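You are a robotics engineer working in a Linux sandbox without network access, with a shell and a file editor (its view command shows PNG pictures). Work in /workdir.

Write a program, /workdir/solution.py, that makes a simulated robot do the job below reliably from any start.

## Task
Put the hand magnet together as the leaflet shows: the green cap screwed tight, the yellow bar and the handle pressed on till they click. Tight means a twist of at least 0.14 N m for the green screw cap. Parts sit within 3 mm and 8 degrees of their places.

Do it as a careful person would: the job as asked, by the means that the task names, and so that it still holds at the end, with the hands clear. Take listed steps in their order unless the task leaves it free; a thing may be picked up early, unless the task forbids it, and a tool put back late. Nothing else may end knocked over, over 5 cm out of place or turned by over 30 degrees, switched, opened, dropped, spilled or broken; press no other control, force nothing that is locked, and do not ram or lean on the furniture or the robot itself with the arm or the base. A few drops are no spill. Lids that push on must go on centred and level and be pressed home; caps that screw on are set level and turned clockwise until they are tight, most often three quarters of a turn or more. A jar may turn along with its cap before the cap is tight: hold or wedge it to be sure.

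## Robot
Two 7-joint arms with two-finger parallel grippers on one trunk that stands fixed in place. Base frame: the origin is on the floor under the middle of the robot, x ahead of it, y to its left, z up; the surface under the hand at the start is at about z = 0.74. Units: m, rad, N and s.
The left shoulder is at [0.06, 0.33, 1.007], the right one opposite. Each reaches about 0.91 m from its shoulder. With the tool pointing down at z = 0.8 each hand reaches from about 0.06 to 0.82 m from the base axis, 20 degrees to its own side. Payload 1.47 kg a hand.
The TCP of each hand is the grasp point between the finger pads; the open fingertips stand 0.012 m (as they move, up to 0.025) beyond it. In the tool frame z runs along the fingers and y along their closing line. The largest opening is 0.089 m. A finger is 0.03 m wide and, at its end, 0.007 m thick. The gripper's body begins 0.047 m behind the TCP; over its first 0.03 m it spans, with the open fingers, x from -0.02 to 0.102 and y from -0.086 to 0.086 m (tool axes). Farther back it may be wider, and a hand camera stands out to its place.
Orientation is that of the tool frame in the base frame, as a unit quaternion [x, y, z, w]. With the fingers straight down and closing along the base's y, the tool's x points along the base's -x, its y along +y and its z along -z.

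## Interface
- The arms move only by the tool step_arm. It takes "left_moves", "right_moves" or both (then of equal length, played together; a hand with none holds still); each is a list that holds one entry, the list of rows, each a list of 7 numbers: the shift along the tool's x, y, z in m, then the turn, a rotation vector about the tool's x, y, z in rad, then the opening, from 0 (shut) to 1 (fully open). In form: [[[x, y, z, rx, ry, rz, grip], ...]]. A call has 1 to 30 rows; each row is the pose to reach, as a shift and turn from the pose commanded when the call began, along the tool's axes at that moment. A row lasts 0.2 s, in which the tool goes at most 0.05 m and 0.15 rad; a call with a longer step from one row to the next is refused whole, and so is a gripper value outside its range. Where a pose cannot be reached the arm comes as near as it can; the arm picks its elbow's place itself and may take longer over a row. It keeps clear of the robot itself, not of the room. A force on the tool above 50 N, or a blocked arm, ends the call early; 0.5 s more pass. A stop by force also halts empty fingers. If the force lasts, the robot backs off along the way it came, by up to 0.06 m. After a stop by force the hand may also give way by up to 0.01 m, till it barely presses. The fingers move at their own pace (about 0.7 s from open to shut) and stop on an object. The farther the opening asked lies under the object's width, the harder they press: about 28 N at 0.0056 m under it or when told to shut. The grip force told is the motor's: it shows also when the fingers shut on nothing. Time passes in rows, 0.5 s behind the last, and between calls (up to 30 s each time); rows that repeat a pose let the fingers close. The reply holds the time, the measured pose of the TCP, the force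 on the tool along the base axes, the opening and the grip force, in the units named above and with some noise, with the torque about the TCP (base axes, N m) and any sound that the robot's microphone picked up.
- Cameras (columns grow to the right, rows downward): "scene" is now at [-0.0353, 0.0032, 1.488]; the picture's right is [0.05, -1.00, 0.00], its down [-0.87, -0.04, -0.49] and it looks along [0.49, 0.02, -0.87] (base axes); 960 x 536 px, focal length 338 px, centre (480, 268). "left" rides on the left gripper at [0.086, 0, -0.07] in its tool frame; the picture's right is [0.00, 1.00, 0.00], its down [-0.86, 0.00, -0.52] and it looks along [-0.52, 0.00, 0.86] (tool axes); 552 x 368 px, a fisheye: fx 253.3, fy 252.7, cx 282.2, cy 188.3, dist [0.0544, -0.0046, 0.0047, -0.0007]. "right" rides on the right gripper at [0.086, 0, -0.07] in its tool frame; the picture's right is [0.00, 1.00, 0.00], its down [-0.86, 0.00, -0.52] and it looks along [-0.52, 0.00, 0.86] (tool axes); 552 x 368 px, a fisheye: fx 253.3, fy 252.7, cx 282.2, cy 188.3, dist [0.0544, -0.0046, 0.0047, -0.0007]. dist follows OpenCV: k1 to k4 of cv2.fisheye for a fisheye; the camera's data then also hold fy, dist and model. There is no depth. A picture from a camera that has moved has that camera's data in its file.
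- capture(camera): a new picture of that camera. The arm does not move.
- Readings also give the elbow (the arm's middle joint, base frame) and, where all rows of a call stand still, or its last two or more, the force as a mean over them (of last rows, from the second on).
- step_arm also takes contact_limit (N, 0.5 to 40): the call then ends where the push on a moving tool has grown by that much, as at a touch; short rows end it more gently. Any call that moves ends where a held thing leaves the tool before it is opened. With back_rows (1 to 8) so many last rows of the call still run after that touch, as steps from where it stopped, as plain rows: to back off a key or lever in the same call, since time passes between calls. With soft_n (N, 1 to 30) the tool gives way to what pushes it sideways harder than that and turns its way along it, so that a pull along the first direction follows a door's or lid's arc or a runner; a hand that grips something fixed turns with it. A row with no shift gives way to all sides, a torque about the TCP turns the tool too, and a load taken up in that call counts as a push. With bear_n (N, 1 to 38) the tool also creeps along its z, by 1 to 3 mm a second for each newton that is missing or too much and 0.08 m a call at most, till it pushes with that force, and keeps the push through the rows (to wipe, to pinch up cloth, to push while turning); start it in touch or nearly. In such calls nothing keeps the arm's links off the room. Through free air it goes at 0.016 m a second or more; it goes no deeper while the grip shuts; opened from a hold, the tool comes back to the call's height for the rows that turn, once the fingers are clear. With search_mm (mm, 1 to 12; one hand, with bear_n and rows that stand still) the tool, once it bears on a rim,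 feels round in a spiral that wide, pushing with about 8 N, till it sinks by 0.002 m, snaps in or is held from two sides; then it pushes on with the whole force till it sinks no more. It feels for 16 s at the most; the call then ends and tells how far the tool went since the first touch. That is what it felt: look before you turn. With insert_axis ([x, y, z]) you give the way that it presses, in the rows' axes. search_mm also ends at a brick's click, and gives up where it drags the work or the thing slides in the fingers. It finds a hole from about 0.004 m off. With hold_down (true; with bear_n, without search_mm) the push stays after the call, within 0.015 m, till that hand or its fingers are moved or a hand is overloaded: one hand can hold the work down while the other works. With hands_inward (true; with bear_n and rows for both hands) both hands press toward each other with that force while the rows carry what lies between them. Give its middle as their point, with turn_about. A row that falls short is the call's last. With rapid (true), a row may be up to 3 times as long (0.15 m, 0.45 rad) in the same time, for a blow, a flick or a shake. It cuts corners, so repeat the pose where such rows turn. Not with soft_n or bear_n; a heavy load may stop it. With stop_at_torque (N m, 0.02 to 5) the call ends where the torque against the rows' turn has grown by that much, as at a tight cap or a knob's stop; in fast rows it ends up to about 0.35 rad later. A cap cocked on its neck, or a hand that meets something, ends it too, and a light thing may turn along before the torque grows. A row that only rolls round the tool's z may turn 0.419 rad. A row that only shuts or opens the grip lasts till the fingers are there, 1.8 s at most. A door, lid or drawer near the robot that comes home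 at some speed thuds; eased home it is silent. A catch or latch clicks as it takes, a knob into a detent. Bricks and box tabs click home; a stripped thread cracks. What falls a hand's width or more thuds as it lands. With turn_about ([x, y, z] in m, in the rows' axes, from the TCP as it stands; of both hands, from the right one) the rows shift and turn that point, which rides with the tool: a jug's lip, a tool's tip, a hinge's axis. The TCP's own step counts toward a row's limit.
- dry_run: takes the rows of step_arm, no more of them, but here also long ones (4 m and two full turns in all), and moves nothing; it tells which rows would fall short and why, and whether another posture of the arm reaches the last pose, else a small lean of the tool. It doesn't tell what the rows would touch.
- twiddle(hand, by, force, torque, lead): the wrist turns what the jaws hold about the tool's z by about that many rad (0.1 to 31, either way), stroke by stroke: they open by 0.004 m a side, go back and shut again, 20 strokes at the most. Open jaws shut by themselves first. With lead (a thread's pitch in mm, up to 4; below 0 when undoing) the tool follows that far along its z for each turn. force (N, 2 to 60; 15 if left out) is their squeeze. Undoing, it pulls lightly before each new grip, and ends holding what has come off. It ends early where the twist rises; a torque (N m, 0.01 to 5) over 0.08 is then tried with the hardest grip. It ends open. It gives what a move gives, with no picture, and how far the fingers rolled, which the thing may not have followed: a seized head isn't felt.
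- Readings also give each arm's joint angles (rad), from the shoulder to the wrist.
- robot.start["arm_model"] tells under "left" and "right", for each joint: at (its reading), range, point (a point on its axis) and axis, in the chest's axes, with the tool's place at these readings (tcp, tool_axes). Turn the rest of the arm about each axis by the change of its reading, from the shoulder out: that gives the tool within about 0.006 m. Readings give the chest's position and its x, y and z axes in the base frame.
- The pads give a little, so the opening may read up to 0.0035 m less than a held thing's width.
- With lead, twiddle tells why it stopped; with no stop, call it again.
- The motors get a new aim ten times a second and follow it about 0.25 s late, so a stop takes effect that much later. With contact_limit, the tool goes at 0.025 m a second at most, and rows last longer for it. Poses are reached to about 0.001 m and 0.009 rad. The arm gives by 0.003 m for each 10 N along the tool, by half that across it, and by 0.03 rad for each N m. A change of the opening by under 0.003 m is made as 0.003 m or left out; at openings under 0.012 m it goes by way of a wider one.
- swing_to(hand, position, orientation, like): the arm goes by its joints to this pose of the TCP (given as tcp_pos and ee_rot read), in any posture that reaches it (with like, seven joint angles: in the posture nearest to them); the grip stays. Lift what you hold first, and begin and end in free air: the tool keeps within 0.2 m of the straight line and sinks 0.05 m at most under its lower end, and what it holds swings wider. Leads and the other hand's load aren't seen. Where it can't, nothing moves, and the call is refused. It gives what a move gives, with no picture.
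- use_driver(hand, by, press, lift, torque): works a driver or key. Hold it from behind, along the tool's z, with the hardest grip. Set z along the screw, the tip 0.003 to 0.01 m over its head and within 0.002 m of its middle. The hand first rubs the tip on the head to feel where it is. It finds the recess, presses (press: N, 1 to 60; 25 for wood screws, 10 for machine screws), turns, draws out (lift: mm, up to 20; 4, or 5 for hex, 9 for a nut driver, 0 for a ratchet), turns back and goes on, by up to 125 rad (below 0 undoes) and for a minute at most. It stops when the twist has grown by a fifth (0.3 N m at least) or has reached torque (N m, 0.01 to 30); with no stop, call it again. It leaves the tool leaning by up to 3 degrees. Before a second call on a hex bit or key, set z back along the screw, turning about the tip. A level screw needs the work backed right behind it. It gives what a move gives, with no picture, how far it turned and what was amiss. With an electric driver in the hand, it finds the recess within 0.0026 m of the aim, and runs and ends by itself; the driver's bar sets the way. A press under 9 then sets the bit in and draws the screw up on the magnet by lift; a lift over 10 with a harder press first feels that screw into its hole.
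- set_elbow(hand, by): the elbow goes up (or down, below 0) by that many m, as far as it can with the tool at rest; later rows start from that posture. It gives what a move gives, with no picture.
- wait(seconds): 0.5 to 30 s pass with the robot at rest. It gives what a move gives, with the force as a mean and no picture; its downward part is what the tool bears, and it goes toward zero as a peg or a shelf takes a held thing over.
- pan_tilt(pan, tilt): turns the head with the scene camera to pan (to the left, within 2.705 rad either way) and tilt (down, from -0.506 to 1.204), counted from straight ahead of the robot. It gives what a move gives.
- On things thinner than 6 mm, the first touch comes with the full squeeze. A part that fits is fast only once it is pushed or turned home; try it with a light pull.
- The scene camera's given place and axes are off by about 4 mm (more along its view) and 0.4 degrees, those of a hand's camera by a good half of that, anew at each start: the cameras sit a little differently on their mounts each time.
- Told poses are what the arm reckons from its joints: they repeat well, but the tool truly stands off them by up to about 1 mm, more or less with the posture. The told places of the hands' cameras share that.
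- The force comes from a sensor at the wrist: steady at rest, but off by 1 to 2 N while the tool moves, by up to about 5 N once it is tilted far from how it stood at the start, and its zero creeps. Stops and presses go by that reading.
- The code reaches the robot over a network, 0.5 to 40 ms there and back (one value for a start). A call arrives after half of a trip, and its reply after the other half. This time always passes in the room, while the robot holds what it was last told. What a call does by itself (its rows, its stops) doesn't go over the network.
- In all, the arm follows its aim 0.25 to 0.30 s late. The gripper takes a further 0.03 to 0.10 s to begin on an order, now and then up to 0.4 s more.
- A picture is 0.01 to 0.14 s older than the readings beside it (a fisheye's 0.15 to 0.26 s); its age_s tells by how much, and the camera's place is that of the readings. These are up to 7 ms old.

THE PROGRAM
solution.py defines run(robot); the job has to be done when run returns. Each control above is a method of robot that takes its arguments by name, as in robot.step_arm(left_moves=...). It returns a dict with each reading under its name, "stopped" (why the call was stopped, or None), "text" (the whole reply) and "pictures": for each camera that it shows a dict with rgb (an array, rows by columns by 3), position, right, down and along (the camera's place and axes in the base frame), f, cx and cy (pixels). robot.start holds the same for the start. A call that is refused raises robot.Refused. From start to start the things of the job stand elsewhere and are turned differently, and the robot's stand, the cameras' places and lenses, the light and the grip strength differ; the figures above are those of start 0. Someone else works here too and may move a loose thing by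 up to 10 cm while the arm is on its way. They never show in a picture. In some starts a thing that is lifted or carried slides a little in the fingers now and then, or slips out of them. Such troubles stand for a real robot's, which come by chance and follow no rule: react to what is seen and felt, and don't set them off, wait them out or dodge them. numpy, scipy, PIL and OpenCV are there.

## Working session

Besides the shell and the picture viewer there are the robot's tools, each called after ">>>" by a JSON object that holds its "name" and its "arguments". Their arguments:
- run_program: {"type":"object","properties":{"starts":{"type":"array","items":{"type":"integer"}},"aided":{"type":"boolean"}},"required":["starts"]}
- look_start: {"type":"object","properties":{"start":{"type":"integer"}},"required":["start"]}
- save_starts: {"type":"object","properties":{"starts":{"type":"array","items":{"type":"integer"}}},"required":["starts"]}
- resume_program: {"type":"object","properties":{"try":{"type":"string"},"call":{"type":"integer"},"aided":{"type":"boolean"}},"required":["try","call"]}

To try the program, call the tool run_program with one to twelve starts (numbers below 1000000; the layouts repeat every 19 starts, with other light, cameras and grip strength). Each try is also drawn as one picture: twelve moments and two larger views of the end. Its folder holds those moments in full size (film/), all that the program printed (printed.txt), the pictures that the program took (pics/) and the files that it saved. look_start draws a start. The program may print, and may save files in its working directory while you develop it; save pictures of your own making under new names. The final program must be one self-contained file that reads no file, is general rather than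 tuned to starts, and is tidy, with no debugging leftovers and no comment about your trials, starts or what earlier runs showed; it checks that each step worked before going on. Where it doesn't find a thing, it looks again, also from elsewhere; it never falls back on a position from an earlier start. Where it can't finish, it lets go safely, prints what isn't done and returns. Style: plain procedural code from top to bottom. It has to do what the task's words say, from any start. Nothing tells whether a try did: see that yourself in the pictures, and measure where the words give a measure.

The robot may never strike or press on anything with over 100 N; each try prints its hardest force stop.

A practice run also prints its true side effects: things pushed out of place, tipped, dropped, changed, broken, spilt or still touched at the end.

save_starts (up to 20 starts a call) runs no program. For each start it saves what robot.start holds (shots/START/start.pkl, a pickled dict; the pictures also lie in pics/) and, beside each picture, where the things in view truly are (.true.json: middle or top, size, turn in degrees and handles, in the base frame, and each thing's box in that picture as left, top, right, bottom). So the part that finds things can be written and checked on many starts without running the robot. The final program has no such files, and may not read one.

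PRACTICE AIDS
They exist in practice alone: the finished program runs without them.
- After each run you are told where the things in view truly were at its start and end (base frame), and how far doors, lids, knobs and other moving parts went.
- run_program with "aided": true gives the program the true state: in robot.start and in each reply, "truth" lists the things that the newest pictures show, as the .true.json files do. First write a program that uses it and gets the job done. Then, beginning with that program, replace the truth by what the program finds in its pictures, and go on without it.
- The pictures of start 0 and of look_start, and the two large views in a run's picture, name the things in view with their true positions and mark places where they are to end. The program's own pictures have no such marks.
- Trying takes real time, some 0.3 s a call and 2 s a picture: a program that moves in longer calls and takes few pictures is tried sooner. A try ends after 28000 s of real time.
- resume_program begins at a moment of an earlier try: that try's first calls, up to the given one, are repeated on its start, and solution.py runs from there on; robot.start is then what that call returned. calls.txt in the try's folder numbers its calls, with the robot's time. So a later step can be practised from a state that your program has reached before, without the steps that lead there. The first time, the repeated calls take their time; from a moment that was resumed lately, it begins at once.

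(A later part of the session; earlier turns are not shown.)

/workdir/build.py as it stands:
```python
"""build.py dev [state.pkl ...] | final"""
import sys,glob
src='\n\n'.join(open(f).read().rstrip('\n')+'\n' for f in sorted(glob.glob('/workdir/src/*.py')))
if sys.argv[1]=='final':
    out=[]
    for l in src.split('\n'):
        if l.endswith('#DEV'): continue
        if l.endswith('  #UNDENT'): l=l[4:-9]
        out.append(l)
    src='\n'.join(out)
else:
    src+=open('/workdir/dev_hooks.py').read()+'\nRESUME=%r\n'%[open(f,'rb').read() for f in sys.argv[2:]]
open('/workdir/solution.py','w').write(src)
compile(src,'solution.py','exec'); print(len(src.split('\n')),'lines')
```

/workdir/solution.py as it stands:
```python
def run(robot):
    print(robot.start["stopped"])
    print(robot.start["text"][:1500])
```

>>> {"name": "resume_program", "arguments": {"try": "029_start75", "call": 123}}

```text
start 75: the program ran to its end; ended at 236 s after 0 calls; force stops 0; side effects: hm buffer is still touched; picture: runs/037_start75/film.png
truly, at the start (base frame, m): brass pull rod middle [0.335, 0.286, 0.801], turned 19.0 degrees; ring magnet middle [0.327, 0.143, 0.755], turned 86.0 degrees; buffer ring middle [0.256, 0.174, 0.744], turned 109.0 degrees; return spring middle [0.452, 0.003, 0.765], turned 20.0 degrees; green screw cap middle [0.278, 0.027, 0.754], turned -85.0 degrees; yellow release bar middle [0.446, -0.145, 0.757], turned 45.0 degrees; bow handle middle [0.452, -0.065, 0.769], turned 172.0 degrees; magnet can middle [0.44, 0.08, 0.782], turned -90.0 degrees; magnet work board middle [0.41, 0.08, 0.754], turned -90.0 degrees; hand magnet leaflet middle [0.736, 0.095, 0.873], turned -97.0 degrees
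truly, at the end (base frame, m): brass pull rod middle [0.44, 0.08, 0.807], turned 27.0 degrees; ring magnet middle [0.439, 0.081, 0.764], turned 105.0 degrees; buffer ring middle [0.439, 0.081, 0.831], turned 75.0 degrees; return spring middle [0.452, 0.003, 0.765], turned 20.0 degrees; green screw cap middle [0.278, 0.027, 0.754], turned -85.0 degrees; yellow release bar middle [0.446, -0.145, 0.757], turned 45.0 degrees; bow handle middle [0.452, -0.065, 0.769], turned 172.0 degrees; magnet can middle [0.44, 0.08, 0.782], turned -90.0 degrees; magnet work board middle [0.41, 0.08, 0.754], turned -90.0 degrees; hand magnet leaflet middle [0.736, 0.095, 0.873], turned -97.0 degrees
None
clock: 235.9
left_tcp_pos: [0.2194, 0.5511, 1.0175]
left_ee_rot: [-0.706, 0.708, -0.002, 0.001]
left_force: [0.2, 0.2, -0.2]
left_wrist_torque: [-0.02, 0.03, 0.01]
left_opening: 0.066
left_finger_force: 0.1
left_joint angles: [-0.49, -0.775, -0.337, 2.501, -0.234, 1.391, -2.265]
left_elbow: [-0.0981, 0.265, 1.2508]
right_tcp_pos: [0.4399, 0.0816, 0.8526]
right_ee_rot: [0.924, 0.382, -0.003, -0.001]
right_force: [-0.2, -0.1, -0.1]
right_wrist_torque: [0.02, -0.02, 0.01]
right_opening: 0.0281
right_finger_force: 28.3
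right_joint angles: [0.768, 0.426, 0.063, 1.815, -0.028, 0.906, 0.059]
right_elbow: [0.1789, -0.2099, 1.2519]
right joints allow a turn about the tool's z of: [3.665, -3.665]
chest position: [-0.0001, -0.0, 1.007]
chest axes: [[1.0, 0.0, 0.0], [0.0, 1.0, 0.0], [0.0, 0.0, 1.0]]
head pan, tilt: [0.0, 1.002]
```

>>> {"name": "resume_program", "arguments": {"try": "029_start75", "call": 158}}

```text
start 75: the program ran to its end; ended at 294 s after 0 calls; force stops 0; side effects: none; picture: runs/038_start75/film.png
truly, at the start (base frame, m): brass pull rod middle [0.335, 0.286, 0.801], turned 19.0 degrees; ring magnet middle [0.327, 0.143, 0.755], turned 86.0 degrees; buffer ring middle [0.256, 0.174, 0.744], turned 109.0 degrees; return spring middle [0.452, 0.003, 0.765], turned 20.0 degrees; green screw cap middle [0.278, 0.027, 0.754], turned -85.0 degrees; yellow release bar middle [0.446, -0.145, 0.757], turned 45.0 degrees; bow handle middle [0.452, -0.065, 0.769], turned 172.0 degrees; magnet can middle [0.44, 0.08, 0.782], turned -90.0 degrees; magnet work board middle [0.41, 0.08, 0.754], turned -90.0 degrees; hand magnet leaflet middle [0.736, 0.095, 0.873], turned -97.0 degrees
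truly, at the end (base frame, m): brass pull rod middle [0.44, 0.08, 0.807], turned 27.0 degrees; return spring middle [0.439, 0.08, 0.795], turned 114.0 degrees; green screw cap middle [0.278, 0.027, 0.754], turned -85.0 degrees; yellow release bar middle [0.446, -0.145, 0.757], turned 45.0 degrees; bow handle middle [0.452, -0.065, 0.769], turned 172.0 degrees; magnet can middle [0.44, 0.08, 0.782], turned -90.0 degrees; magnet work board middle [0.41, 0.08, 0.754], turned -90.0 degrees; hand magnet leaflet middle [0.736, 0.095, 0.873], turned -97.0 degrees; bright steel tab middle [0.575, -0.489, 0.764], turned -90.0 degrees; rusty reject tab middle [0.575, -0.453, 0.764], turned -90.0 degrees
None
clock: 294.1
left_tcp_pos: [0.4369, 0.0795, 0.9199]
left_ee_rot: [0.957, -0.29, 0.002, 0.001]
left_force: [0.2, 0.1, 0.1]
left_wrist_torque: [-0.02, 0.02, 0.01]
left_opening: 0.066
left_finger_force: 0.1
left_joint angles: [0.525, -0.007, 0.061, 2.19, 0.0, 0.951, -0.002]
left_elbow: [0.1019, 0.302, 1.2998]
right_tcp_pos: [0.2237, -0.5491, 1.0192]
right_ee_rot: [0.707, 0.707, 0.002, 0.001]
right_force: [-0.1, -0.1, -0.1]
right_wrist_torque: [0.01, -0.01, 0.01]
right_opening: 0.066
right_finger_force: 0.1
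right_joint angles: [-0.475, -0.771, -0.335, 2.494, -0.23, 1.393, -2.25]
right_elbow: [-0.0981, -0.2679, 1.2519]
chest position: [-0.0001, -0.0, 1.007]
chest axes: [[1.0, 0.0001, 0.0], [-0.0001, 1.0, 0.0], [0.0, 0.0, 1.0]]
head pan, tilt: [0.0, 1.002]
```

>>> {"name": "resume_program", "arguments": {"try": "029_start75", "call": 177}}

```text
start 75: the program ran to its end; ended at 326 s after 0 calls; force stops 1, the hardest at 50 N; side effects: hm cap is still touched; picture: runs/039_start75/film.png
truly, at the start (base frame, m): brass pull rod middle [0.335, 0.286, 0.801], turned 19.0 degrees; ring magnet middle [0.327, 0.143, 0.755], turned 86.0 degrees; buffer ring middle [0.256, 0.174, 0.744], turned 109.0 degrees; return spring middle [0.452, 0.003, 0.765], turned 20.0 degrees; green screw cap middle [0.278, 0.027, 0.754], turned -85.0 degrees; yellow release bar middle [0.446, -0.145, 0.757], turned 45.0 degrees; bow handle middle [0.452, -0.065, 0.769], turned 172.0 degrees; magnet can middle [0.44, 0.08, 0.782], turned -90.0 degrees; magnet work board middle [0.41, 0.08, 0.754], turned -90.0 degrees; hand magnet leaflet middle [0.736, 0.095, 0.873], turned -97.0 degrees
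truly, at the end (base frame, m): brass pull rod middle [0.439, 0.081, 0.811], turned 27.0 degrees; buffer ring middle [0.439, 0.082, 0.778], turned 75.0 degrees; return spring middle [0.438, 0.081, 0.799], turned 114.0 degrees; green screw cap middle [0.439, 0.081, 0.819], turned -85.0 degrees; yellow release bar middle [0.446, -0.144, 0.757], turned 45.0 degrees; bow handle middle [0.452, -0.065, 0.769], turned 172.0 degrees; magnet can middle [0.439, 0.081, 0.786], turned -90.0 degrees; magnet work board middle [0.41, 0.08, 0.754], turned -90.0 degrees; hand magnet leaflet middle [0.736, 0.095, 0.873], turned -97.0 degrees; bright steel tab middle [0.575, -0.489, 0.764], turned -90.0 degrees; rusty reject tab middle [0.575, -0.453, 0.764], turned -90.0 degrees
stopped in row 29 (left hand): the force on the tool changed by as much as was asked; the commanded pose now lies on the row's line, as far along as the tool got
clock: 325.9
left_tcp_pos: [0.4417, 0.0781, 0.837]
left_ee_rot: [0.957, -0.259, -0.124, -0.033]
left_force: [0.7, -0.8, -3.2]
left_wrist_torque: [-0.05, -0.11, 0.01]
left_opening: 0.0529
left_finger_force: 26.9
left_joint angles: [0.567, 0.318, 0.01, 1.995, 0.01, 1.086, 0.044]
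left_elbow: [0.1789, 0.254, 1.2688]
right_tcp_pos: [0.2237, -0.5491, 1.0192]
right_ee_rot: [0.707, 0.707, 0.002, 0.001]
right_force: [-0.3, 0.4, -0.3]
right_wrist_torque: [-0.04, -0.05, 0.01]
right_opening: 0.066
right_finger_force: 0.1
right_joint angles: [-0.475, -0.771, -0.335, 2.494, -0.232, 1.393, -2.25]
right_elbow: [-0.0981, -0.2679, 1.2519]
left joints allow a turn about the tool's z of: [3.84, -3.142]
chest position: [-0.0001, -0.0, 1.007]
chest axes: [[1.0, 0.0, 0.0], [0.0, 1.0, 0.0], [0.0, 0.0, 1.0]]
head pan, tilt: [0.0, 1.002]
stops so far: 1, the hardest at 50 N
stopped in row 29 (left hand): the force on the tool changed by as much as was asked; the commanded pose now lies on the row's line, as far along as the tool got
```

>>> {"name": "resume_program", "arguments": {"try": "029_start75", "call": 176}}

```text
start 75: the program ran to its end; ended at 320 s after 0 calls; force stops 1, the hardest at 50 N; side effects: hm cap is still touched; picture: runs/040_start75/film.png
truly, at the start (base frame, m): brass pull rod middle [0.335, 0.286, 0.801], turned 19.0 degrees; ring magnet middle [0.327, 0.143, 0.755], turned 86.0 degrees; buffer ring middle [0.256, 0.174, 0.744], turned 109.0 degrees; return spring middle [0.452, 0.003, 0.765], turned 20.0 degrees; green screw cap middle [0.278, 0.027, 0.754], turned -85.0 degrees; yellow release bar middle [0.446, -0.145, 0.757], turned 45.0 degrees; bow handle middle [0.452, -0.065, 0.769], turned 172.0 degrees; magnet can middle [0.44, 0.08, 0.782], turned -90.0 degrees; magnet work board middle [0.41, 0.08, 0.754], turned -90.0 degrees; hand magnet leaflet middle [0.736, 0.095, 0.873], turned -97.0 degrees
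truly, at the end (base frame, m): brass pull rod middle [0.44, 0.08, 0.807], turned 27.0 degrees; buffer ring middle [0.44, 0.081, 0.774], turned 75.0 degrees; return spring middle [0.439, 0.08, 0.795], turned 114.0 degrees; green screw cap middle [0.439, 0.081, 0.881], turned -85.0 degrees; yellow release bar middle [0.446, -0.145, 0.757], turned 45.0 degrees; bow handle middle [0.452, -0.065, 0.769], turned 172.0 degrees; magnet can middle [0.44, 0.08, 0.782], turned -90.0 degrees; magnet work board middle [0.41, 0.08, 0.754], turned -90.0 degrees; hand magnet leaflet middle [0.736, 0.095, 0.873], turned -97.0 degrees; bright steel tab middle [0.575, -0.489, 0.764], turned -90.0 degrees; rusty reject tab middle [0.575, -0.453, 0.764], turned -90.0 degrees
None
clock: 319.6
left_tcp_pos: [0.4413, 0.0785, 0.8989]
left_ee_rot: [0.957, -0.259, -0.125, -0.034]
left_force: [0.0, 0.2, 0.0]
left_wrist_torque: [-0.03, -0.02, 0.02]
left_opening: 0.0529
left_finger_force: 26.8
left_joint angles: [0.572, 0.23, 0.005, 1.923, 0.012, 1.248, 0.044]
left_elbow: [0.1589, 0.266, 1.2798]
right_tcp_pos: [0.2237, -0.5491, 1.0192]
right_ee_rot: [0.707, 0.707, 0.002, 0.001]
right_force: [-0.3, -0.1, -0.3]
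right_wrist_torque: [0.03, -0.04, 0.01]
right_opening: 0.066
right_finger_force: 0.1
right_joint angles: [-0.475, -0.771, -0.335, 2.494, -0.232, 1.393, -2.25]
right_elbow: [-0.0981, -0.2679, 1.2519]
left joints allow a turn about the tool's z of: [3.142, -3.142]
chest position: [-0.0001, -0.0, 1.007]
chest axes: [[1.0, 0.0, 0.0], [0.0, 1.0, 0.0], [0.0, 0.0, 1.0]]
head pan, tilt: [0.0, 1.002]
stops so far: 1, the hardest at 50 N
```

>>> {"name": "resume_program", "arguments": {"try": "029_start75", "call": 170}}

```text
start 75: the program ran to its end; ended at 309 s after 0 calls; force stops 1, the hardest at 50 N; side effects: hm cap is still touched; picture: runs/041_start75/film.png
truly, at the start (base frame, m): brass pull rod middle [0.335, 0.286, 0.801], turned 19.0 degrees; ring magnet middle [0.327, 0.143, 0.755], turned 86.0 degrees; buffer ring middle [0.256, 0.174, 0.744], turned 109.0 degrees; return spring middle [0.452, 0.003, 0.765], turned 20.0 degrees; green screw cap middle [0.278, 0.027, 0.754], turned -85.0 degrees; yellow release bar middle [0.446, -0.145, 0.757], turned 45.0 degrees; bow handle middle [0.452, -0.065, 0.769], turned 172.0 degrees; magnet can middle [0.44, 0.08, 0.782], turned -90.0 degrees; magnet work board middle [0.41, 0.08, 0.754], turned -90.0 degrees; hand magnet leaflet middle [0.736, 0.095, 0.873], turned -97.0 degrees
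truly, at the end (base frame, m): brass pull rod middle [0.44, 0.08, 0.807], turned 27.0 degrees; buffer ring middle [0.44, 0.081, 0.774], turned 75.0 degrees; return spring middle [0.439, 0.08, 0.795], turned 114.0 degrees; green screw cap middle [0.278, 0.026, 0.754], turned -86.0 degrees; yellow release bar middle [0.446, -0.145, 0.757], turned 45.0 degrees; bow handle middle [0.452, -0.065, 0.769], turned 172.0 degrees; magnet work board middle [0.41, 0.08, 0.754], turned -90.0 degrees; magnet can middle [0.44, 0.08, 0.782], turned -90.0 degrees; bright steel tab middle [0.575, -0.489, 0.764], turned -90.0 degrees; rusty reject tab middle [0.575, -0.453, 0.764], turned -90.0 degrees
stopped in row 2 (left hand): the force on the tool passed its limit at 50 N (the readings are from after the stop); the commanded pose is now the measured one
clock: 309.4
left_tcp_pos: [0.2763, 0.0239, 0.773]
left_ee_rot: [0.963, -0.262, -0.012, -0.063]
left_force: [-1.0, 1.1, 6.4]
left_mean force: [-0.7, 0.7, 3.41]
left_wrist_torque: [-0.06, -0.05, 0.06]
left_opening: 0.0529
left_finger_force: 26.3
left_joint angles: [0.805, 0.143, 0.175, 2.503, -0.183, 0.607, 0.604]
left_elbow: [0.1181, 0.2571, 1.29]
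right_tcp_pos: [0.2234, -0.5492, 1.0192]
right_ee_rot: [0.707, 0.707, 0.002, 0.0]
right_force: [-0.3, -0.1, -0.3]
right_mean force: [-0.09, 0.02, -0.28]
right_wrist_torque: [0.02, -0.04, 0.0]
right_opening: 0.066
right_finger_force: 0.0
right_joint angles: [-0.475, -0.771, -0.335, 2.494, -0.232, 1.393, -2.25]
right_elbow: [-0.0979, -0.268, 1.2519]
left joints allow a turn about the tool's z of: [4.189, -2.443]
chest position: [-0.0002, -0.0, 1.007]
chest axes: [[1.0, 0.0, 0.0001], [0.0, 1.0, 0.0], [-0.0001, 0.0, 1.0]]
head pan, tilt: [0.0, 1.002]
stops so far: 1, the hardest at 50 N
stopped in row 2 (left hand): the force on the tool passed its limit at 50 N (the readings are from after the stop); the commanded pose is now the measured one
```

```bash
cd /workdir && cp solution_final1.py solution.py && for f in runs/*/log.txt; do if grep -q "LOST" $f; then echo "== $f"; grep -v "^  view \|^    #" $f | grep -A9 "LOST" | grep "LOST\|search" | cut -c1-200; fi; done 2>/dev/null | head -150
```

```text
== runs/018_start32/log.txt
LOST magnet [0.46 0.28 0.88]
search 0.79 magnet [458.4 281.  754.1] tilt 0.0 yaw 32.2 ERR [-0.6  0.  -0.9] true tilt 0 yaw 89.0
== runs/018_start34/log.txt
LOST rod [0.59 0.15 0.96]
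search 0.62 rod [519.1 107.4 761.7] tilt 98.8 yaw -20.6 ERR [2.1 0.4 0.7] true tilt 99 yaw 129.0
== runs/018_start36/log.txt
LOST handle [ 0.39 -0.07  0.91]
search 0.67 handle [421.8 -61.4 769.4] tilt 102.8 yaw -177.7 ERR [-1.2  1.6  0.4] true tilt 103 yaw -178.0
== runs/019_start30/log.txt
LOST magnet [0.45 0.13 0.89]
search 0.81 magnet [445.5 128.3 755.6] tilt 0.0 yaw -154.7 ERR [-0.5 -0.7  0.6] true tilt 0 yaw 105.0
search 0.77 magnet [418.  179.6 756.6] tilt 0.0 yaw -171.9 ERR [ 0.  -0.4  1.6] true tilt 0 yaw 99.0
== runs/019_start40/log.txt
LOST magnet [0.4  0.32 0.91]
search 0.86 magnet [401.7 319.6 754.6] tilt 0.0 yaw -147.8 ERR [ 0.7 -0.4 -0.4] true tilt 0 yaw 70.0
== runs/019_start46/log.txt
LOST rod [ 0.35 -0.02  0.95]
search 0.80 rod [354.9 -13.  801.8] tilt 0.0 yaw 58.2 ERR [-1.1  1.   0.8] true tilt 0 yaw -17.0
== runs/020_start39/log.txt
LOST handle [ 0.49 -0.03  0.87]
search 0.70 handle [499.7 -76.3 769.7] tilt 102.8 yaw -169.1 ERR [-1.3  0.7  0.7] true tilt 103 yaw -169.0
== runs/020_start52/log.txt
LOST rod [0.53 0.38 0.95]
search 0.81 rod [536.1 379.  792.3] tilt 0.0 yaw -49.9 ERR [-0.9 -1.   0.3] true tilt 0 yaw 65.0
== runs/021_start53/log.txt
LOST rod [0.59 0.15 0.94]
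search 0.62 rod [591.8 152.2 801.9] tilt 0.0 yaw 169.8 ERR [0.8 1.2 0.9] true tilt 0 yaw 112.0
== runs/027_start60/log.txt
LOST handle [ 0.46 -0.27  0.86]
search 0.60 handle [ 452.9 -217.5  765.2] tilt 108.3 yaw 8.2 
== runs/027_start66/log.txt
LOST rod [0.53 0.48 0.88]
search 0.55 rod [525.5 457.  752.4] tilt 98.7 yaw 176.5 
== runs/027_start68/log.txt
LOST magnet [0.45 0.13 0.91]
search 0.88 magnet [445.6 128.5 754.7] tilt 0.0 yaw -160.3 
== runs/028_start53/log.txt
LOST rod [0.59 0.15 0.94]
search 0.61 rod [590.1 152.7 801.7] tilt 0.0 yaw 95.9 ERR [1.1 1.7 0.7] true tilt 0 yaw 119.0
== runs/030_start76/log.txt
LOST rod [ 0.38 -0.06  0.96]
search 0.68 rod [336.8   7.3 761.3] tilt 98.5 yaw -147.7 ERR [-1.2  0.3  0.3] true tilt 99 yaw 27.0
```

```bash
cd /workdir && cat src/20_models.py && cat dev_hooks.py | head -150
```

```text
# ---------------------------------------------------------------- the things of the job

TABLE_Z, BOARD_Z = 0.740, 0.749
TABLE = [dict(box((-212, -900, -60), (600, 900, -9)), ground=True)]
BOARD = [dict(solid, ground=True) for solid in (box((-119.3, -278.5, -9), (119.3, 278.5, 0.7)),
                                                box((34, 104, 0.7), (86, 156, 7)),
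                                                disc(0, 3, 27, at=(-30, -200)))]
BOARD += [box((-5, -35, 0.7), (65, 35, 20))] + [
    disc(0, height, 3.5, at=at) for at, height in
    (((-10, 210), 10), ((-50, 130), 7), ((-60, 50), 16), ((-60, -60), 8), ((60, -120), 14))]
CAN_SEAT = pose((0.03, 0, 0.0015))
LEAFLETS = [box((0, -900, 0), (150, 500, 285), T=pose((0.135, 0, -0.009)) @ turned(Y, 15))]
TRUNK = [box((-150, -270, 0), (110, 270, 1080))]
CAN = [disc(0, 62, 23, 20.6)]
SOLIDS = dict(
    rod=[disc(0, 3.6, 19), disc(3.6, 102.7, 3.75), disc(102.7, 104, 2.65)],
    magnet=[disc(0.7, 11.7, 19, 4.9)],
    buffer=[disc(0.7, 8.9, 14, 4.5)],
    spring=[disc(0.4, 33, 7.7, 5.8)],
    cap=[disc(10.5, 15.8, 26.3, 4.5), disc(1.2, 10.5, 26.3, 23.5), disc(0.6, 1.2, 29.6, 23.5)],
    bar=[box((-20.6, -8.3, 10.3), (20.6, 8.3, 20), bevel=3.5), disc(0.7, 10.3, 7.7, 5)],
    handle=[tube((-26, 0, 105.3), (26, 0, 105.3), 8.7), disc(0.6, 11.2, 30.3, 27.5)]
    + [tube((side * x0, 0, z0), (side * x1, 0, z1), 1.5) for side in (-1, 1)
       for x0, z0, x1, z1 in ((30, 8, 35, 29), (35, 29, 35, 99), (35, 99, 29, 105.3))])


def tip_reach(width):
    """How far the fingertips stand beyond the TCP at this opening."""
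    return np.interp(width, (0, .022, .036, .0486, .062, .076, .0889),
                     (.0248, .0251, .0245, .0232, .0205, .0168, .0124))


def fingers(width):
    y, z = width * 500, tip_reach(width) * 1e3
    return [box((-16, side * y, z - back), (16, side * (y + thick), z - front))
            for side in (-1, 1) for front, back, thick in ((0, 11, 7), (11, 43, 12))]


def hand_body(width):
    y, z = width * 500, tip_reach(width) * 1e3
    return ([tube((0, side * (y + 12), z - 44), (0, side * (y + 34), z - 72), 14) for side in (-1, 1)]
            + [box((-25, -53, -75), (25, 53, -46)), box((-38, -53, -155), (38, 53, -75)),
               box((-58, -20, -120), (-30, 20, -83)), disc(-200, -155, 42)])


EYE = np.array([0.086, 0, -0.07])
CAMERA_BODY = [box((73, -14, -98), (111, 14, -64)), tube((35, 0, -122), (90, 0, -92), 9)]


def make_model(solids, step, colour=None, tinted=1, rests=()):
    """A thing's solids with its outline and skin. The first `tinted` solids have its colour;
    rests lists how it may lie, as (lean in degrees, count of headings, their span)."""
    model = dict(solids=solids, edges=outline(solids, step), skin=skin(solids, 2 * step), colour=colour,
                 round=all(solid["ring"] >= 0 and solid["frame"][2, 2] > 0.999 for solid in solids))
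    if colour:
        points = skin(solids[:tinted], 0.002)
        middle = points.mean(0)
        cloud = np.random.default_rng(0).uniform(points.min(0) - 0.012, points.max(0) + 0.012, (20000, 3))
        gap = distance_to(solids[:tinted])(cloud)
        model.update(middle=middle, core=cloud[gap < 0][:40], halo=cloud[abs(gap - 0.01) < 0.002][:30],
                     size=min(0.04, np.linalg.norm(points - middle, axis=1).max()),
                     extent=np.linalg.norm(model["skin"] - middle, axis=1).max(),
                     tint=0.3 if colour in ("light", "grey") else 0.7, rests=[])
        for lean, count, span in rests:
            for heading in np.arange(count) * span / count:
                T = turned(Z, heading) @ turned(X, lean) @ pose(-middle)
                model["rests"].append(pose(-Z * carry(T, model["skin"])[:, 2].min()) @ T)
    return model


RING_RESTS = ((0, 1, 360), (30, 6, 360), (90, 6, 180))
MODELS = dict(
    board=make_model(BOARD, 0.004),
    can=make_model(CAN, 0.002),
    cap=make_model(SOLIDS["cap"], 0.003, "green", 3, ((0, 1, 360), (25, 6, 360), (102, 12, 360), (180, 1, 360))),
    handle=make_model(SOLIDS["handle"], 0.003, "green", 1, ((0, 12, 180), (100, 36, 360))),
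    rod=make_model(SOLIDS["rod"], 0.0025, "yellow", 2, ((0, 1, 360), (99, 36, 360))),
    bar=make_model(SOLIDS["bar"], 0.0015, "yellow", 2, ((0, 12, 180), (90, 24, 360), (180, 12, 180))),
    magnet=make_model(SOLIDS["magnet"], 0.002, "dark", 1, RING_RESTS),
    buffer=make_model(SOLIDS["buffer"], 0.002, "light", 1, RING_RESTS),
    spring=make_model(SOLIDS["spring"], 0.0015, "grey", 1, ((0, 1, 360), (90, 12, 180))))




# ================================================================ dev hooks
import pickle, time, traceback, os, glob
DEV = dict(truth={}, calls=0, views=[], marks=[], t0=time.time())
TRUE_NAMES = dict(cap='green screw cap', handle='bow handle', rod='brass pull rod', bar='yellow release bar', magnet='ring magnet', buffer='buffer ring', spring='return spring', can='magnet can')
TRUE_MID = dict(cap=.008, handle=.0572, rod=.052, bar=.010, magnet=.006, buffer=.0045, spring=.0165, can=.031)
np.set_printoptions(precision=2, suppress=True, linewidth=250)


def log(*a):
    with open('log.txt', 'a') as f:
        print(*a, file=f)


def log_way(T):
    return '%s%s' % (np.round(T[:3, 3] * 1e3, 1), np.round(np.degrees(turn_of(T)), 1))


def log_call(name, a):
    r = link['reply']; DEV['calls'] += 1
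    if DEV['calls'] > 900 and not DEV.get('cut'):
        DEV['cut'] = True; raise RuntimeError('too many calls')
    side = a.get('hand') or ('left' if 'left_moves' in a else 'right' if 'right_moves' in a else None)
    if side:
        opts = {k: v for k, v in a.items() if k in ('contact_limit', 'bear_n', 'stop_at_torque', 'search_mm', 'soft_n')}
        log('    #%d %.0fs %s %s' % (DEV['calls'], r['clock'], name, side), opts or '', np.round(reading(side, 'tcp_pos') * 1e3, 1), 'F', r[side + '_force'], 'T', r[side + '_wrist_torque'],
            'w', r[side + '_opening'], r[side + '_finger_force'], r.get('heard') or '', (r['stopped'] or '')[:110], np.round(reading(side, 'joint angles'), 1) if name == 'swing_to' else '')


def log_view(side, shot, view, cover):
    d = hands[side]['drift']
    DEV['views'].append(dict(side=side, shot=shot, pose=view['pose'], fix=hands[side]['fix'], where=dict(where), load=hands[side]['load'], marks=[]))
    log('  view', len(DEV['views']) - 1, side, 'drift', (carry(d, shot[1][:3, 3]) - shot[1][:3, 3]) * 1e3, np.degrees(turn_of(d)), 'board %.2f n %d' % (edge_score(MODELS['board'], where['board'], [view], cover), len(in_sight(view, MODELS['board'], where['board'], cover)[0])))


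def log_part(tag, name, T):
    t = DEV['truth'].get(TRUE_NAMES[name]); c = carry(T, TRUE_MID[name] * Z); tilt = np.degrees(np.arccos(np.clip(T[2, 2], -1, 1)))
    if DEV['views']: DEV['views'][-1]['marks'].append((tag, name, T))
    log(tag, name, np.round(c * 1e3, 1), 'tilt %.1f yaw %.1f' % (tilt, np.degrees(np.arctan2(T[1, 0], T[0, 0]))), '' if t is None else 'ERR %s true tilt %s yaw %s' % (np.round((c - t['centre']) * 1e3, 1), t['tilt'], t['yaw']))


def log_plan(name, p):
    if p is None: return log('PLAN', name, None)
    U = where[name] @ p['grasp']; g = p['grasp']; pt = carry(np.linalg.inv(g), p['point'])
    log('PLAN', name, p['side'], 'merit %.1f pick lean %.0f place lean %.0f cam up %.2f heading %.0f open %.3f depth %.1f aside %.1f hold %.3f low %.3f' % (
        p['merit'], np.degrees(np.arccos(min(1, -U[2, 2]))), np.degrees(np.arccos(min(1, -g[2, 2]))), g[2, 0], p.get('heading', -999), p['opening'], (tip_reach(p['width']) - pt[2]) * 1e3, pt[0] * 1e3, p['point'][2], release_height(name, p)), p['joints'], p.get('set_joints'))


def log_trouble():
    log(traceback.format_exc())


FLIP = ()


def flip(name):
    """test only: lays a part upside down"""
    global upside_down, grasps
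    real, real_grasps = upside_down, grasps
    for _ in range(4):
        find_missing()
        if real(where[name]):
            return log('NOTE flipped', name)
        upside_down = lambda T: True
        grasps = lambda n: [p for p in real_grasps(n) if n == 'cap' or (where[n] @ p['grasp'] @ turned(Y, 70) @ np.linalg.inv(p['grasp']))[2, 2] < -0.85]
        plan = plan_for(name, [], False)
        log_plan(name, plan)
        if plan is None:
            upside_down, grasps = real, real_grasps
            plan = plan_for(name, [], False)
            log_plan(name, plan)
        if plan is not None and take(name, plan):
            lay_aside(name, plan)
        upside_down, grasps = real, real_grasps
    log('NOTE notflipped', name)


def checkpoint(name):
    if name in FLIP:
        log('===== flip' + name, 'after call', DEV['calls'])
        flip(name)
    log('=====', name, 'after call', DEV['calls'], 'real %.0fs' % (time.time() - DEV['t0']))
    pickle.dump(dict(where=where, fitted=fitted, hands=hands, doubts=doubts, last_seen=last_seen, calls=DEV['calls'], clock=link['reply']['clock'], tcp=link['reply']['left_tcp_pos']), open('state_%s.pkl' % name, 'wb'))


def restore(robot):
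    real = robot.capture
    def capture(camera):
        r = real(camera=camera); DEV['calls'] += 1
        t = r.get('truth')
        if t: DEV['truth'].update({x['name']: x for x in (t['things'] if isinstance(t, dict) else t)})
        return r
    robot.capture = capture
    if robot.start['clock'] < 1: return False
    for s in RESUME:
        s = pickle.loads(s)
        if abs(s['clock'] - robot.start['clock']) < 0.3:
            where.update(s['where']); fitted.extend(s['fitted']); hands.update(s['hands']); doubts.extend(s['doubts']); DEV['calls'] = s['calls']; last_seen.update(s.get("last_seen", {}))
            return True
    raise ValueError('no state for clock %s' % robot.start['clock'])


def log_end():
    log('END real %.0fs' % (time.time() - DEV['t0']), fitted)


_run = run
def run(robot):
    try:
        _run(robot)
    except Exception:
        log_trouble(); raise
    finally:
        for v in DEV['views']:
            p = v['shot'][0]; v['shot'] = (dict(p, rgb=cv2.imencode('.png', np.asarray(p['rgb']))[1]), *v['shot'][1:])
        pickle.dump(DEV['views'], open('views.pkl', 'wb'))
```

```bash
cd /workdir && python build.py dev && cat digest.py | head -60
```

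```text
1577 lines
"""digest.py RUN [starts]: one line per part with what happened"""
import sys,glob,re,os
run=sys.argv[1]
ds=sorted(glob.glob(f'runs/{run}_start*'),key=lambda d:int(d.split('start')[1]))
if len(sys.argv)>2: ds=[d for d in ds if d.split('start')[1] in sys.argv[2:]]
for d in ds:
    s=int(d.split('start')[1]); print('---',s,'layout',s%19)
    if not os.path.exists(d+'/log.txt'): continue
    cur=[]
    for l in open(d+'/log.txt'):
        w=l.split()
        if not w: continue
        if l.startswith('====='): 
            if cur: print('  ',' '.join(cur))
            cur=[w[1].upper()+'@'+w[4]]
        elif l.startswith('PLAN'):
            if w[2]=='None': cur.append('NOPLAN')
            else: cur.append('[%s %s/%s%s]'%(w[2][0],w[7],w[10],'' if w[15]!='-999' else ' aside'))
        elif l.startswith('search'): cur.append('s:%s%s'%(w[2][:3],w[1][1:]))
        elif l.startswith('there') and float(w[1])<.45: cur.append('there'+w[1][1:])
        elif l.startswith('neighbour') and float(w[2])<.3: cur.append('nb:%s%s'%(w[1][:3],w[2][1:]))
        elif l.startswith('in hand'):
            a,b=map(float,re.findall(r'[\d.]+',l.split(']')[0])); 
            if max(a,b)<.45 or b>a+.08: cur.append('hand%.2f/%.2f'%(a,b))
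        elif l.startswith('goal') and float(w[1])<.4: cur.append('goal'+w[1][1:])
        elif l.startswith('thread'): cur.append('t'+w[5][2:5])
        elif l.startswith('sitting') and w[2] not in ('magnet','buffer'): cur.append('sit'+w[1][1:])
        elif l.startswith('ring'): cur.append('ring%.1f/%.1f/%.2f'%tuple(map(float,w[2:5])))
        elif l.startswith('over'): cur.append('cap'+re.search(r'([\d.]+) *\] tilt ([\d.]+)',l).expand(r'\1/\2'))
        elif l.startswith('heading'): cur.append('h%.0f'%float(w[2]))
        elif l.startswith(('LOST','REFUSED','unsnapped','Runtime','NOTE')): cur.append(w[0] if w[0]!='NOTE' else '_'.join(w[1:]))
        elif l.startswith('    #'):
            if ' snap' in l: cur.append('SNAP'+''.join(re.findall(r"bear_n': (\d+)",l)))
            for k in ('thud','crack','click','clatter'):
                if k in l: cur.append(k.upper())
            if 'stopped' in l and 'the torque' in l: cur.append('TQ')
            elif 'stopped' in l and 'changed by as much' not in l: cur.append('STOP(%s)'%l.split('stopped')[1].strip()[:70])
        elif l.startswith('END'): cur.append('END'+w[2])
    print('  ',' '.join(cur))
```

>>> {"name": "run_program", "arguments": {"starts": [81,82,83,84,85,86,87,88,89,90,91,92]}}

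```text
start 81: the program ran to its end; ended at 699 s after 411 calls; force stops 0; side effects: none; picture: runs/042_start81/film.png
truly, at the start (base frame, m): brass pull rod middle [0.422, 0.105, 0.801], turned 38.0 degrees; ring magnet middle [0.419, 0.299, 0.755], turned 132.0 degrees; buffer ring middle [0.248, 0.18, 0.744], turned 143.0 degrees; return spring middle [0.267, -0.121, 0.748], turned 91.0 degrees; green screw cap middle [0.286, 0.059, 0.756], turned 15.0 degrees; yellow release bar middle [0.262, -0.042, 0.748], turned 23.0 degrees; bow handle middle [0.438, -0.141, 0.771], turned -97.0 degrees; magnet can middle [0.44, 0.03, 0.782], turned -90.0 degrees; magnet work board middle [0.41, 0.03, 0.754], turned -90.0 degrees; hand magnet leaflet middle [0.714, -0.011, 0.873], turned -76.0 degrees; bright steel tab middle [0.575, -0.431, 0.764], turned -90.0 degrees
truly, at the end (base frame, m): brass pull rod middle [0.443, 0.03, 0.807], turned 29.0 degrees; green screw cap middle [0.443, 0.029, 0.811], turned -28.0 degrees; yellow release bar middle [0.443, 0.03, 0.86], turned 90.0 degrees; bow handle middle [0.443, 0.029, 0.862], turned 90.0 degrees; bright steel tab middle [0.575, -0.539, 0.764], turned -90.0 degrees; rusty reject tab middle [0.575, -0.503, 0.764], turned -90.0 degrees; black plastic sleeve middle [0.575, -0.467, 0.761], turned -90.0 degrees

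start 82: the program ran to its end; ended at 533 s after 318 calls; force stops 0; side effects: none; picture: runs/042_start82/film.png
truly, at the start (base frame, m): brass pull rod middle [0.474, -0.225, 0.801], turned 92.0 degrees; ring magnet middle [0.425, 0.038, 0.755], turned -90.0 degrees; buffer ring middle [0.507, 0.027, 0.753], turned -108.0 degrees; return spring middle [0.534, 0.08, 0.765], turned -98.0 degrees; green screw cap middle [0.547, -0.295, 0.757], turned 121.0 degrees; yellow release bar middle [0.455, -0.094, 0.757], turned 100.0 degrees; bow handle middle [0.437, -0.314, 0.765], turned 4.0 degrees; magnet can middle [0.54, -0.07, 0.782], turned -90.0 degrees; magnet work board middle [0.51, -0.07, 0.754], turned -90.0 degrees; bright steel tab middle [0.675, -0.531, 0.764], turned -90.0 degrees; black plastic sleeve middle [0.675, -0.567, 0.761], turned -90.0 degrees; hand magnet leaflet middle [0.8, -0.116, 0.873], turned -79.0 degrees; rusty reject tab middle [0.675, -0.603, 0.764], turned -90.0 degrees; bright steel tab middle [0.675, -0.639, 0.764], turned -90.0 degrees; black plastic sleeve middle [0.725, -0.549, 0.761], turned -90.0 degrees; bright steel tab middle [0.725, -0.585, 0.764], turned -90.0 degrees
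truly, at the end (base frame, m): brass pull rod middle [0.543, -0.069, 0.807], turned 109.0 degrees; ring magnet middle [0.542, -0.069, 0.764], turned -109.0 degrees; buffer ring middle [0.542, -0.068, 0.774], turned -119.0 degrees; return spring middle [0.544, -0.068, 0.795], turned -115.0 degrees; green screw cap middle [0.542, -0.069, 0.811], turned 122.0 degrees; yellow release bar middle [0.543, -0.069, 0.86], turned 90.0 degrees; bow handle middle [0.542, -0.069, 0.862], turned 90.0 degrees

start 83: the program ran to its end; ended at 1337 s after 906 calls; force stops 0; side effects: none; picture: runs/042_start83/film.png
truly, at the start (base frame, m): brass pull rod middle [0.377, 0.006, 0.801], turned 180.0 degrees; ring magnet middle [0.375, 0.096, 0.755], turned 58.0 degrees; buffer ring middle [0.409, -0.054, 0.753], turned 78.0 degrees; return spring middle [0.367, 0.186, 0.765], turned 156.0 degrees; green screw cap middle [0.52, -0.14, 0.757], turned -90.0 degrees; yellow release bar middle [0.315, -0.142, 0.748], turned -165.0 degrees; bow handle middle [0.434, -0.127, 0.769], turned 124.0 degrees; magnet can middle [0.49, -0.02, 0.782], turned -90.0 degrees; magnet work board middle [0.46, -0.02, 0.754], turned -90.0 degrees; bright steel tab middle [0.625, -0.481, 0.764], turned -90.0 degrees; black plastic sleeve middle [0.625, -0.517, 0.761], turned -90.0 degrees; hand magnet leaflet middle [0.788, -0.005, 0.873], turned -72.0 degrees; black plastic sleeve middle [0.675, -0.499, 0.761], turned -90.0 degrees; rusty reject tab middle [0.625, -0.553, 0.764], turned -90.0 degrees; bright steel tab middle [0.675, -0.535, 0.764], turned -90.0 degrees
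truly, at the end (base frame, m): brass pull rod middle [0.491, -0.021, 0.807], turned 159.0 degrees; ring magnet middle [0.383, -0.001, 0.755], turned -122.0 degrees; buffer ring middle [0.409, -0.054, 0.753], turned 78.0 degrees; return spring middle [0.367, 0.186, 0.765], turned 156.0 degrees; green screw cap middle [0.52, -0.14, 0.757], turned -90.0 degrees; yellow release bar middle [0.315, -0.142, 0.748], turned -165.0 degrees; bow handle middle [0.434, -0.128, 0.769], turned 124.0 degrees
Not done: magnet, buffer, spring, cap, bar, handle (too many calls).

start 84: the program ran to its end; ended at 602 s after 350 calls; force stops 0; side effects: none; picture: runs/042_start84/film.png
truly, at the start (base frame, m): brass pull rod middle [0.353, -0.016, 0.801], turned -12.0 degrees; ring magnet middle [0.392, 0.14, 0.755], turned 120.0 degrees; buffer ring middle [0.336, -0.206, 0.752], turned -81.0 degrees; return spring middle [0.393, 0.21, 0.765], turned 180.0 degrees; green screw cap middle [0.492, -0.11, 0.757], turned 71.0 degrees; yellow release bar middle [0.478, 0.045, 0.757], turned 9.0 degrees; bow handle middle [0.414, -0.281, 0.767], turned 50.0 degrees; magnet can middle [0.49, -0.02, 0.782], turned -90.0 degrees; magnet work board middle [0.46, -0.02, 0.754], turned -90.0 degrees; black plastic sleeve middle [0.625, -0.517, 0.761], turned -90.0 degrees; black plastic sleeve middle [0.675, -0.499, 0.761], turned -90.0 degrees; black plastic sleeve middle [0.675, -0.571, 0.761], turned -90.0 degrees
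truly, at the end (base frame, m): green screw cap middle [0.492, -0.019, 0.811], turned 167.0 degrees; yellow release bar middle [0.492, -0.019, 0.86], turned 90.0 degrees; bow handle middle [0.492, -0.019, 0.862], turned -90.0 degrees

start 85: the program ran to its end; ended at 513 s after 295 calls; force stops 0; side effects: none; picture: runs/042_start85/film.png
truly, at the start (base frame, m): brass pull rod middle [0.531, 0.441, 0.751], turned 178.0 degrees; ring magnet middle [0.476, 0.019, 0.755], turned -19.0 degrees; buffer ring middle [0.599, 0.137, 0.753], turned -90.0 degrees; return spring middle [0.386, -0.031, 0.756], turned -40.0 degrees; green screw cap middle [0.621, -0.103, 0.757], turned -114.0 degrees; yellow release bar middle [0.473, -0.057, 0.757], turned 93.0 degrees; bow handle middle [0.441, -0.161, 0.764], turned -34.0 degrees; magnet can middle [0.59, 0.08, 0.782], turned -90.0 degrees; magnet work board middle [0.56, 0.08, 0.754], turned -90.0 degrees
truly, at the end (base frame, m): brass pull rod middle [0.592, 0.082, 0.807], turned 162.0 degrees; ring magnet middle [0.592, 0.083, 0.764], turned -35.0 degrees; buffer ring middle [0.592, 0.082, 0.774], turned 165.0 degrees; return spring middle [0.594, 0.083, 0.795], turned -72.0 degrees; green screw cap middle [0.592, 0.082, 0.811], turned -133.0 degrees; yellow release bar middle [0.592, 0.082, 0.86], turned 90.0 degrees; bow handle middle [0.592, 0.082, 0.862], turned 91.0 degrees

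start 86: the program ran to its end; ended at 496 s after 290 calls; force stops 0; side effects: none; picture: runs/042_start86/film.png
truly, at the start (base frame, m): brass pull rod middle [0.457, 0.284, 0.801], turned -73.0 degrees; ring magnet middle [0.571, 0.328, 0.755], turned -26.0 degrees; buffer ring middle [0.442, 0.147, 0.753], turned 12.0 degrees; return spring middle [0.543, 0.031, 0.765], turned 134.0 degrees; green screw cap middle [0.551, -0.068, 0.757], turned -39.0 degrees; yellow release bar middle [0.526, 0.176, 0.757], turned -148.0 degrees; bow handle middle [0.427, 0.048, 0.764], turned 29.0 degrees; magnet can middle [0.59, 0.08, 0.782], turned -90.0 degrees; magnet work board middle [0.56, 0.08, 0.754], turned -90.0 degrees
truly, at the end (base frame, m): brass pull rod middle [0.593, 0.078, 0.807], turned -101.0 degrees; green screw cap middle [0.593, 0.079, 0.811], turned 22.0 degrees; yellow release bar middle [0.593, 0.078, 0.86], turned 90.0 degrees; bow handle middle [0.593, 0.079, 0.862], turned 92.0 degrees

start 87: the program ran to its end; ended at 550 s after 321 calls; force stops 0; side effects: none; picture: runs/042_start87/film.png
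truly, at the start (base frame, m): brass pull rod middle [0.438, 0.291, 0.751], turned 173.0 degrees; ring magnet middle [0.446, 0.13, 0.755], turned 104.0 degrees; buffer ring middle [0.366, -0.191, 0.753], turned -147.0 degrees; return spring middle [0.314, 0.135, 0.765], turned 59.0 degrees; green screw cap middle [0.299, 0.012, 0.757], turned 75.0 degrees; yellow release bar middle [0.271, -0.216, 0.751], turned 61.0 degrees; bow handle middle [0.33, -0.34, 0.764], turned -138.0 degrees; magnet can middle [0.44, -0.07, 0.782], turned -90.0 degrees; magnet work board middle [0.41, -0.07, 0.754], turned -90.0 degrees; hand magnet leaflet middle [0.661, -0.14, 0.873], turned -91.0 degrees; bright steel tab middle [0.575, -0.531, 0.764], turned -90.0 degrees
truly, at the end (base frame, m): brass pull rod middle [0.442, -0.069, 0.807], turned 172.0 degrees; green screw cap middle [0.442, -0.069, 0.811], turned 90.0 degrees; yellow release bar middle [0.442, -0.069, 0.86], turned 90.0 degrees; bow handle middle [0.442, -0.069, 0.862], turned 90.0 degrees; bright steel tab middle [0.575, -0.531, 0.764], turned -90.0 degrees; black plastic sleeve middle [0.575, -0.567, 0.761], turned -90.0 degrees; rusty reject tab middle [0.575, -0.603, 0.764], turned -90.0 degrees; bright steel tab middle [0.575, -0.639, 0.764], turned -90.0 degrees

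start 88: the program ran to its end; ended at 691 s after 400 calls; force stops 0; side effects: none; picture: runs/042_start88/film.png
truly, at the start (base frame, m): brass pull rod middle [0.51, -0.001, 0.801], turned 103.0 degrees; ring magnet middle [0.377, 0.236, 0.751], turned -3.0 degrees; buffer ring middle [0.539, 0.349, 0.753], turned -80.0 degrees; return spring middle [0.413, 0.038, 0.765], turned 0.0 degrees; green screw cap middle [0.566, -0.096, 0.757], turned 97.0 degrees; yellow release bar middle [0.36, 0.072, 0.748], turned -3.0 degrees; bow handle middle [0.411, -0.151, 0.764], turned -102.0 degrees; magnet can middle [0.54, 0.08, 0.782], turned -90.0 degrees; magnet work board middle [0.51, 0.08, 0.754], turned -90.0 degrees; hand magnet leaflet middle [0.806, -0.003, 0.873], turned -75.0 degrees
truly, at the end (base frame, m): green screw cap middle [0.542, 0.081, 0.811], turned 91.0 degrees; yellow release bar middle [0.543, 0.08, 0.86], turned 91.0 degrees; bow handle middle [0.542, 0.081, 0.862], turned 90.0 degrees

start 89: the program ran to its end; ended at 695 s after 390 calls; force stops 0; side effects: none; picture: runs/042_start89/film.png
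truly, at the start (base frame, m): brass pull rod middle [0.441, 0.184, 0.801], turned -70.0 degrees; ring magnet middle [0.461, 0.281, 0.755], turned 88.0 degrees; buffer ring middle [0.469, -0.079, 0.753], turned 177.0 degrees; return spring middle [0.41, 0.261, 0.765], turned 169.0 degrees; green screw cap middle [0.571, -0.2, 0.757], turned 54.0 degrees; yellow release bar middle [0.419, -0.116, 0.757], turned -117.0 degrees; bow handle middle [0.578, -0.053, 0.773], turned 148.0 degrees; magnet can middle [0.54, 0.03, 0.782], turned -90.0 degrees; magnet work board middle [0.51, 0.03, 0.754], turned -90.0 degrees
truly, at the end (base frame, m): brass pull rod middle [0.542, 0.031, 0.807], turned -86.0 degrees; green screw cap middle [0.542, 0.031, 0.811], turned 83.0 degrees; yellow release bar middle [0.542, 0.031, 0.86], turned 90.0 degrees; bow handle middle [0.542, 0.031, 0.862], turned 90.0 degrees

start 90: the program ran to its end; ended at 648 s after 403 calls; force stops 0; side effects: none; picture: runs/042_start90/film.png
truly, at the start (base frame, m): brass pull rod middle [0.534, 0.381, 0.792], turned 65.0 degrees; ring magnet middle [0.426, 0.098, 0.755], turned 84.0 degrees; buffer ring middle [0.569, 0.008, 0.753], turned -96.0 degrees; return spring middle [0.536, 0.129, 0.765], turned 115.0 degrees; green screw cap middle [0.496, -0.215, 0.754], turned -88.0 degrees; yellow release bar middle [0.406, 0.032, 0.757], turned 111.0 degrees; bow handle middle [0.422, -0.083, 0.769], turned 178.0 degrees; magnet can middle [0.54, 0.08, 0.782], turned -90.0 degrees; magnet work board middle [0.51, 0.08, 0.754], turned -90.0 degrees; hand magnet leaflet middle [0.843, 0.094, 0.873], turned -78.0 degrees; bright steel tab middle [0.675,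 -0.381, 0.764], turned -90.0 degrees
truly, at the end (base frame, m): brass pull rod middle [0.542, 0.082, 0.807], turned 19.0 degrees; ring magnet middle [0.542, 0.083, 0.764], turned 36.0 degrees; buffer ring middle [0.542, 0.082, 0.774], turned -53.0 degrees; return spring middle [0.543, 0.083, 0.795], turned 145.0 degrees; green screw cap middle [0.542, 0.082, 0.811], turned -39.0 degrees; yellow release bar middle [0.542, 0.082, 0.86], turned 89.0 degrees; bow handle middle [0.542, 0.082, 0.862], turned 91.0 degrees

start 91: the program ran to its end; ended at 533 s after 313 calls; force stops 0; side effects: none; picture: runs/042_start91/film.png
truly, at the start (base frame, m): brass pull rod middle [0.587, 0.151, 0.801], turned 119.0 degrees; ring magnet middle [0.495, 0.28, 0.755], turned -175.0 degrees; buffer ring middle [0.436, -0.059, 0.751], turned -68.0 degrees; return spring middle [0.399, -0.012, 0.756], turned -176.0 degrees; green screw cap middle [0.589, -0.054, 0.757], turned -112.0 degrees; yellow release bar middle [0.489, -0.122, 0.757], turned -134.0 degrees; bow handle middle [0.531, -0.209, 0.764], turned 127.0 degrees; magnet can middle [0.59, 0.08, 0.782], turned -90.0 degrees; magnet work board middle [0.56, 0.08, 0.754], turned -90.0 degrees
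truly, at the end (base frame, m): brass pull rod middle [0.593, 0.08, 0.807], turned 106.0 degrees; green screw cap middle [0.592, 0.079, 0.811], turned -127.0 degrees; yellow release bar middle [0.593, 0.08, 0.86], turned 90.0 degrees; bow handle middle [0.592, 0.08, 0.862], turned 91.0 degrees

start 92: the program ran to its end; ended at 544 s after 315 calls; force stops 0; side effects: none; picture: runs/042_start92/film.png
truly, at the start (base frame, m): brass pull rod middle [0.411, 0.169, 0.792], turned 105.0 degrees; ring magnet middle [0.622, 0.254, 0.755], turned 1.0 degrees; buffer ring middle [0.474, 0.132, 0.753], turned 21.0 degrees; return spring middle [0.517, -0.247, 0.765], turned 139.0 degrees; green screw cap middle [0.62, -0.168, 0.757], turned 33.0 degrees; yellow release bar middle [0.454, -0.173, 0.757], turned 121.0 degrees; bow handle middle [0.458, -0.057, 0.769], turned 178.0 degrees; magnet can middle [0.59, 0.03, 0.782], turned -90.0 degrees; magnet work board middle [0.56, 0.03, 0.754], turned -90.0 degrees
truly, at the end (base frame, m): brass pull rod middle [0.593, 0.033, 0.807], turned -69.0 degrees; ring magnet middle [0.592, 0.033, 0.764], turned 29.0 degrees; buffer ring middle [0.593, 0.032, 0.774], turned -7.0 degrees; return spring middle [0.592, 0.033, 0.795], turned -121.0 degrees; green screw cap middle [0.593, 0.032, 0.811], turned 11.0 degrees; yellow release bar middle [0.593, 0.033, 0.86], turned 90.0 degrees; bow handle middle [0.593, 0.032, 0.862], turned 88.0 degrees
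```

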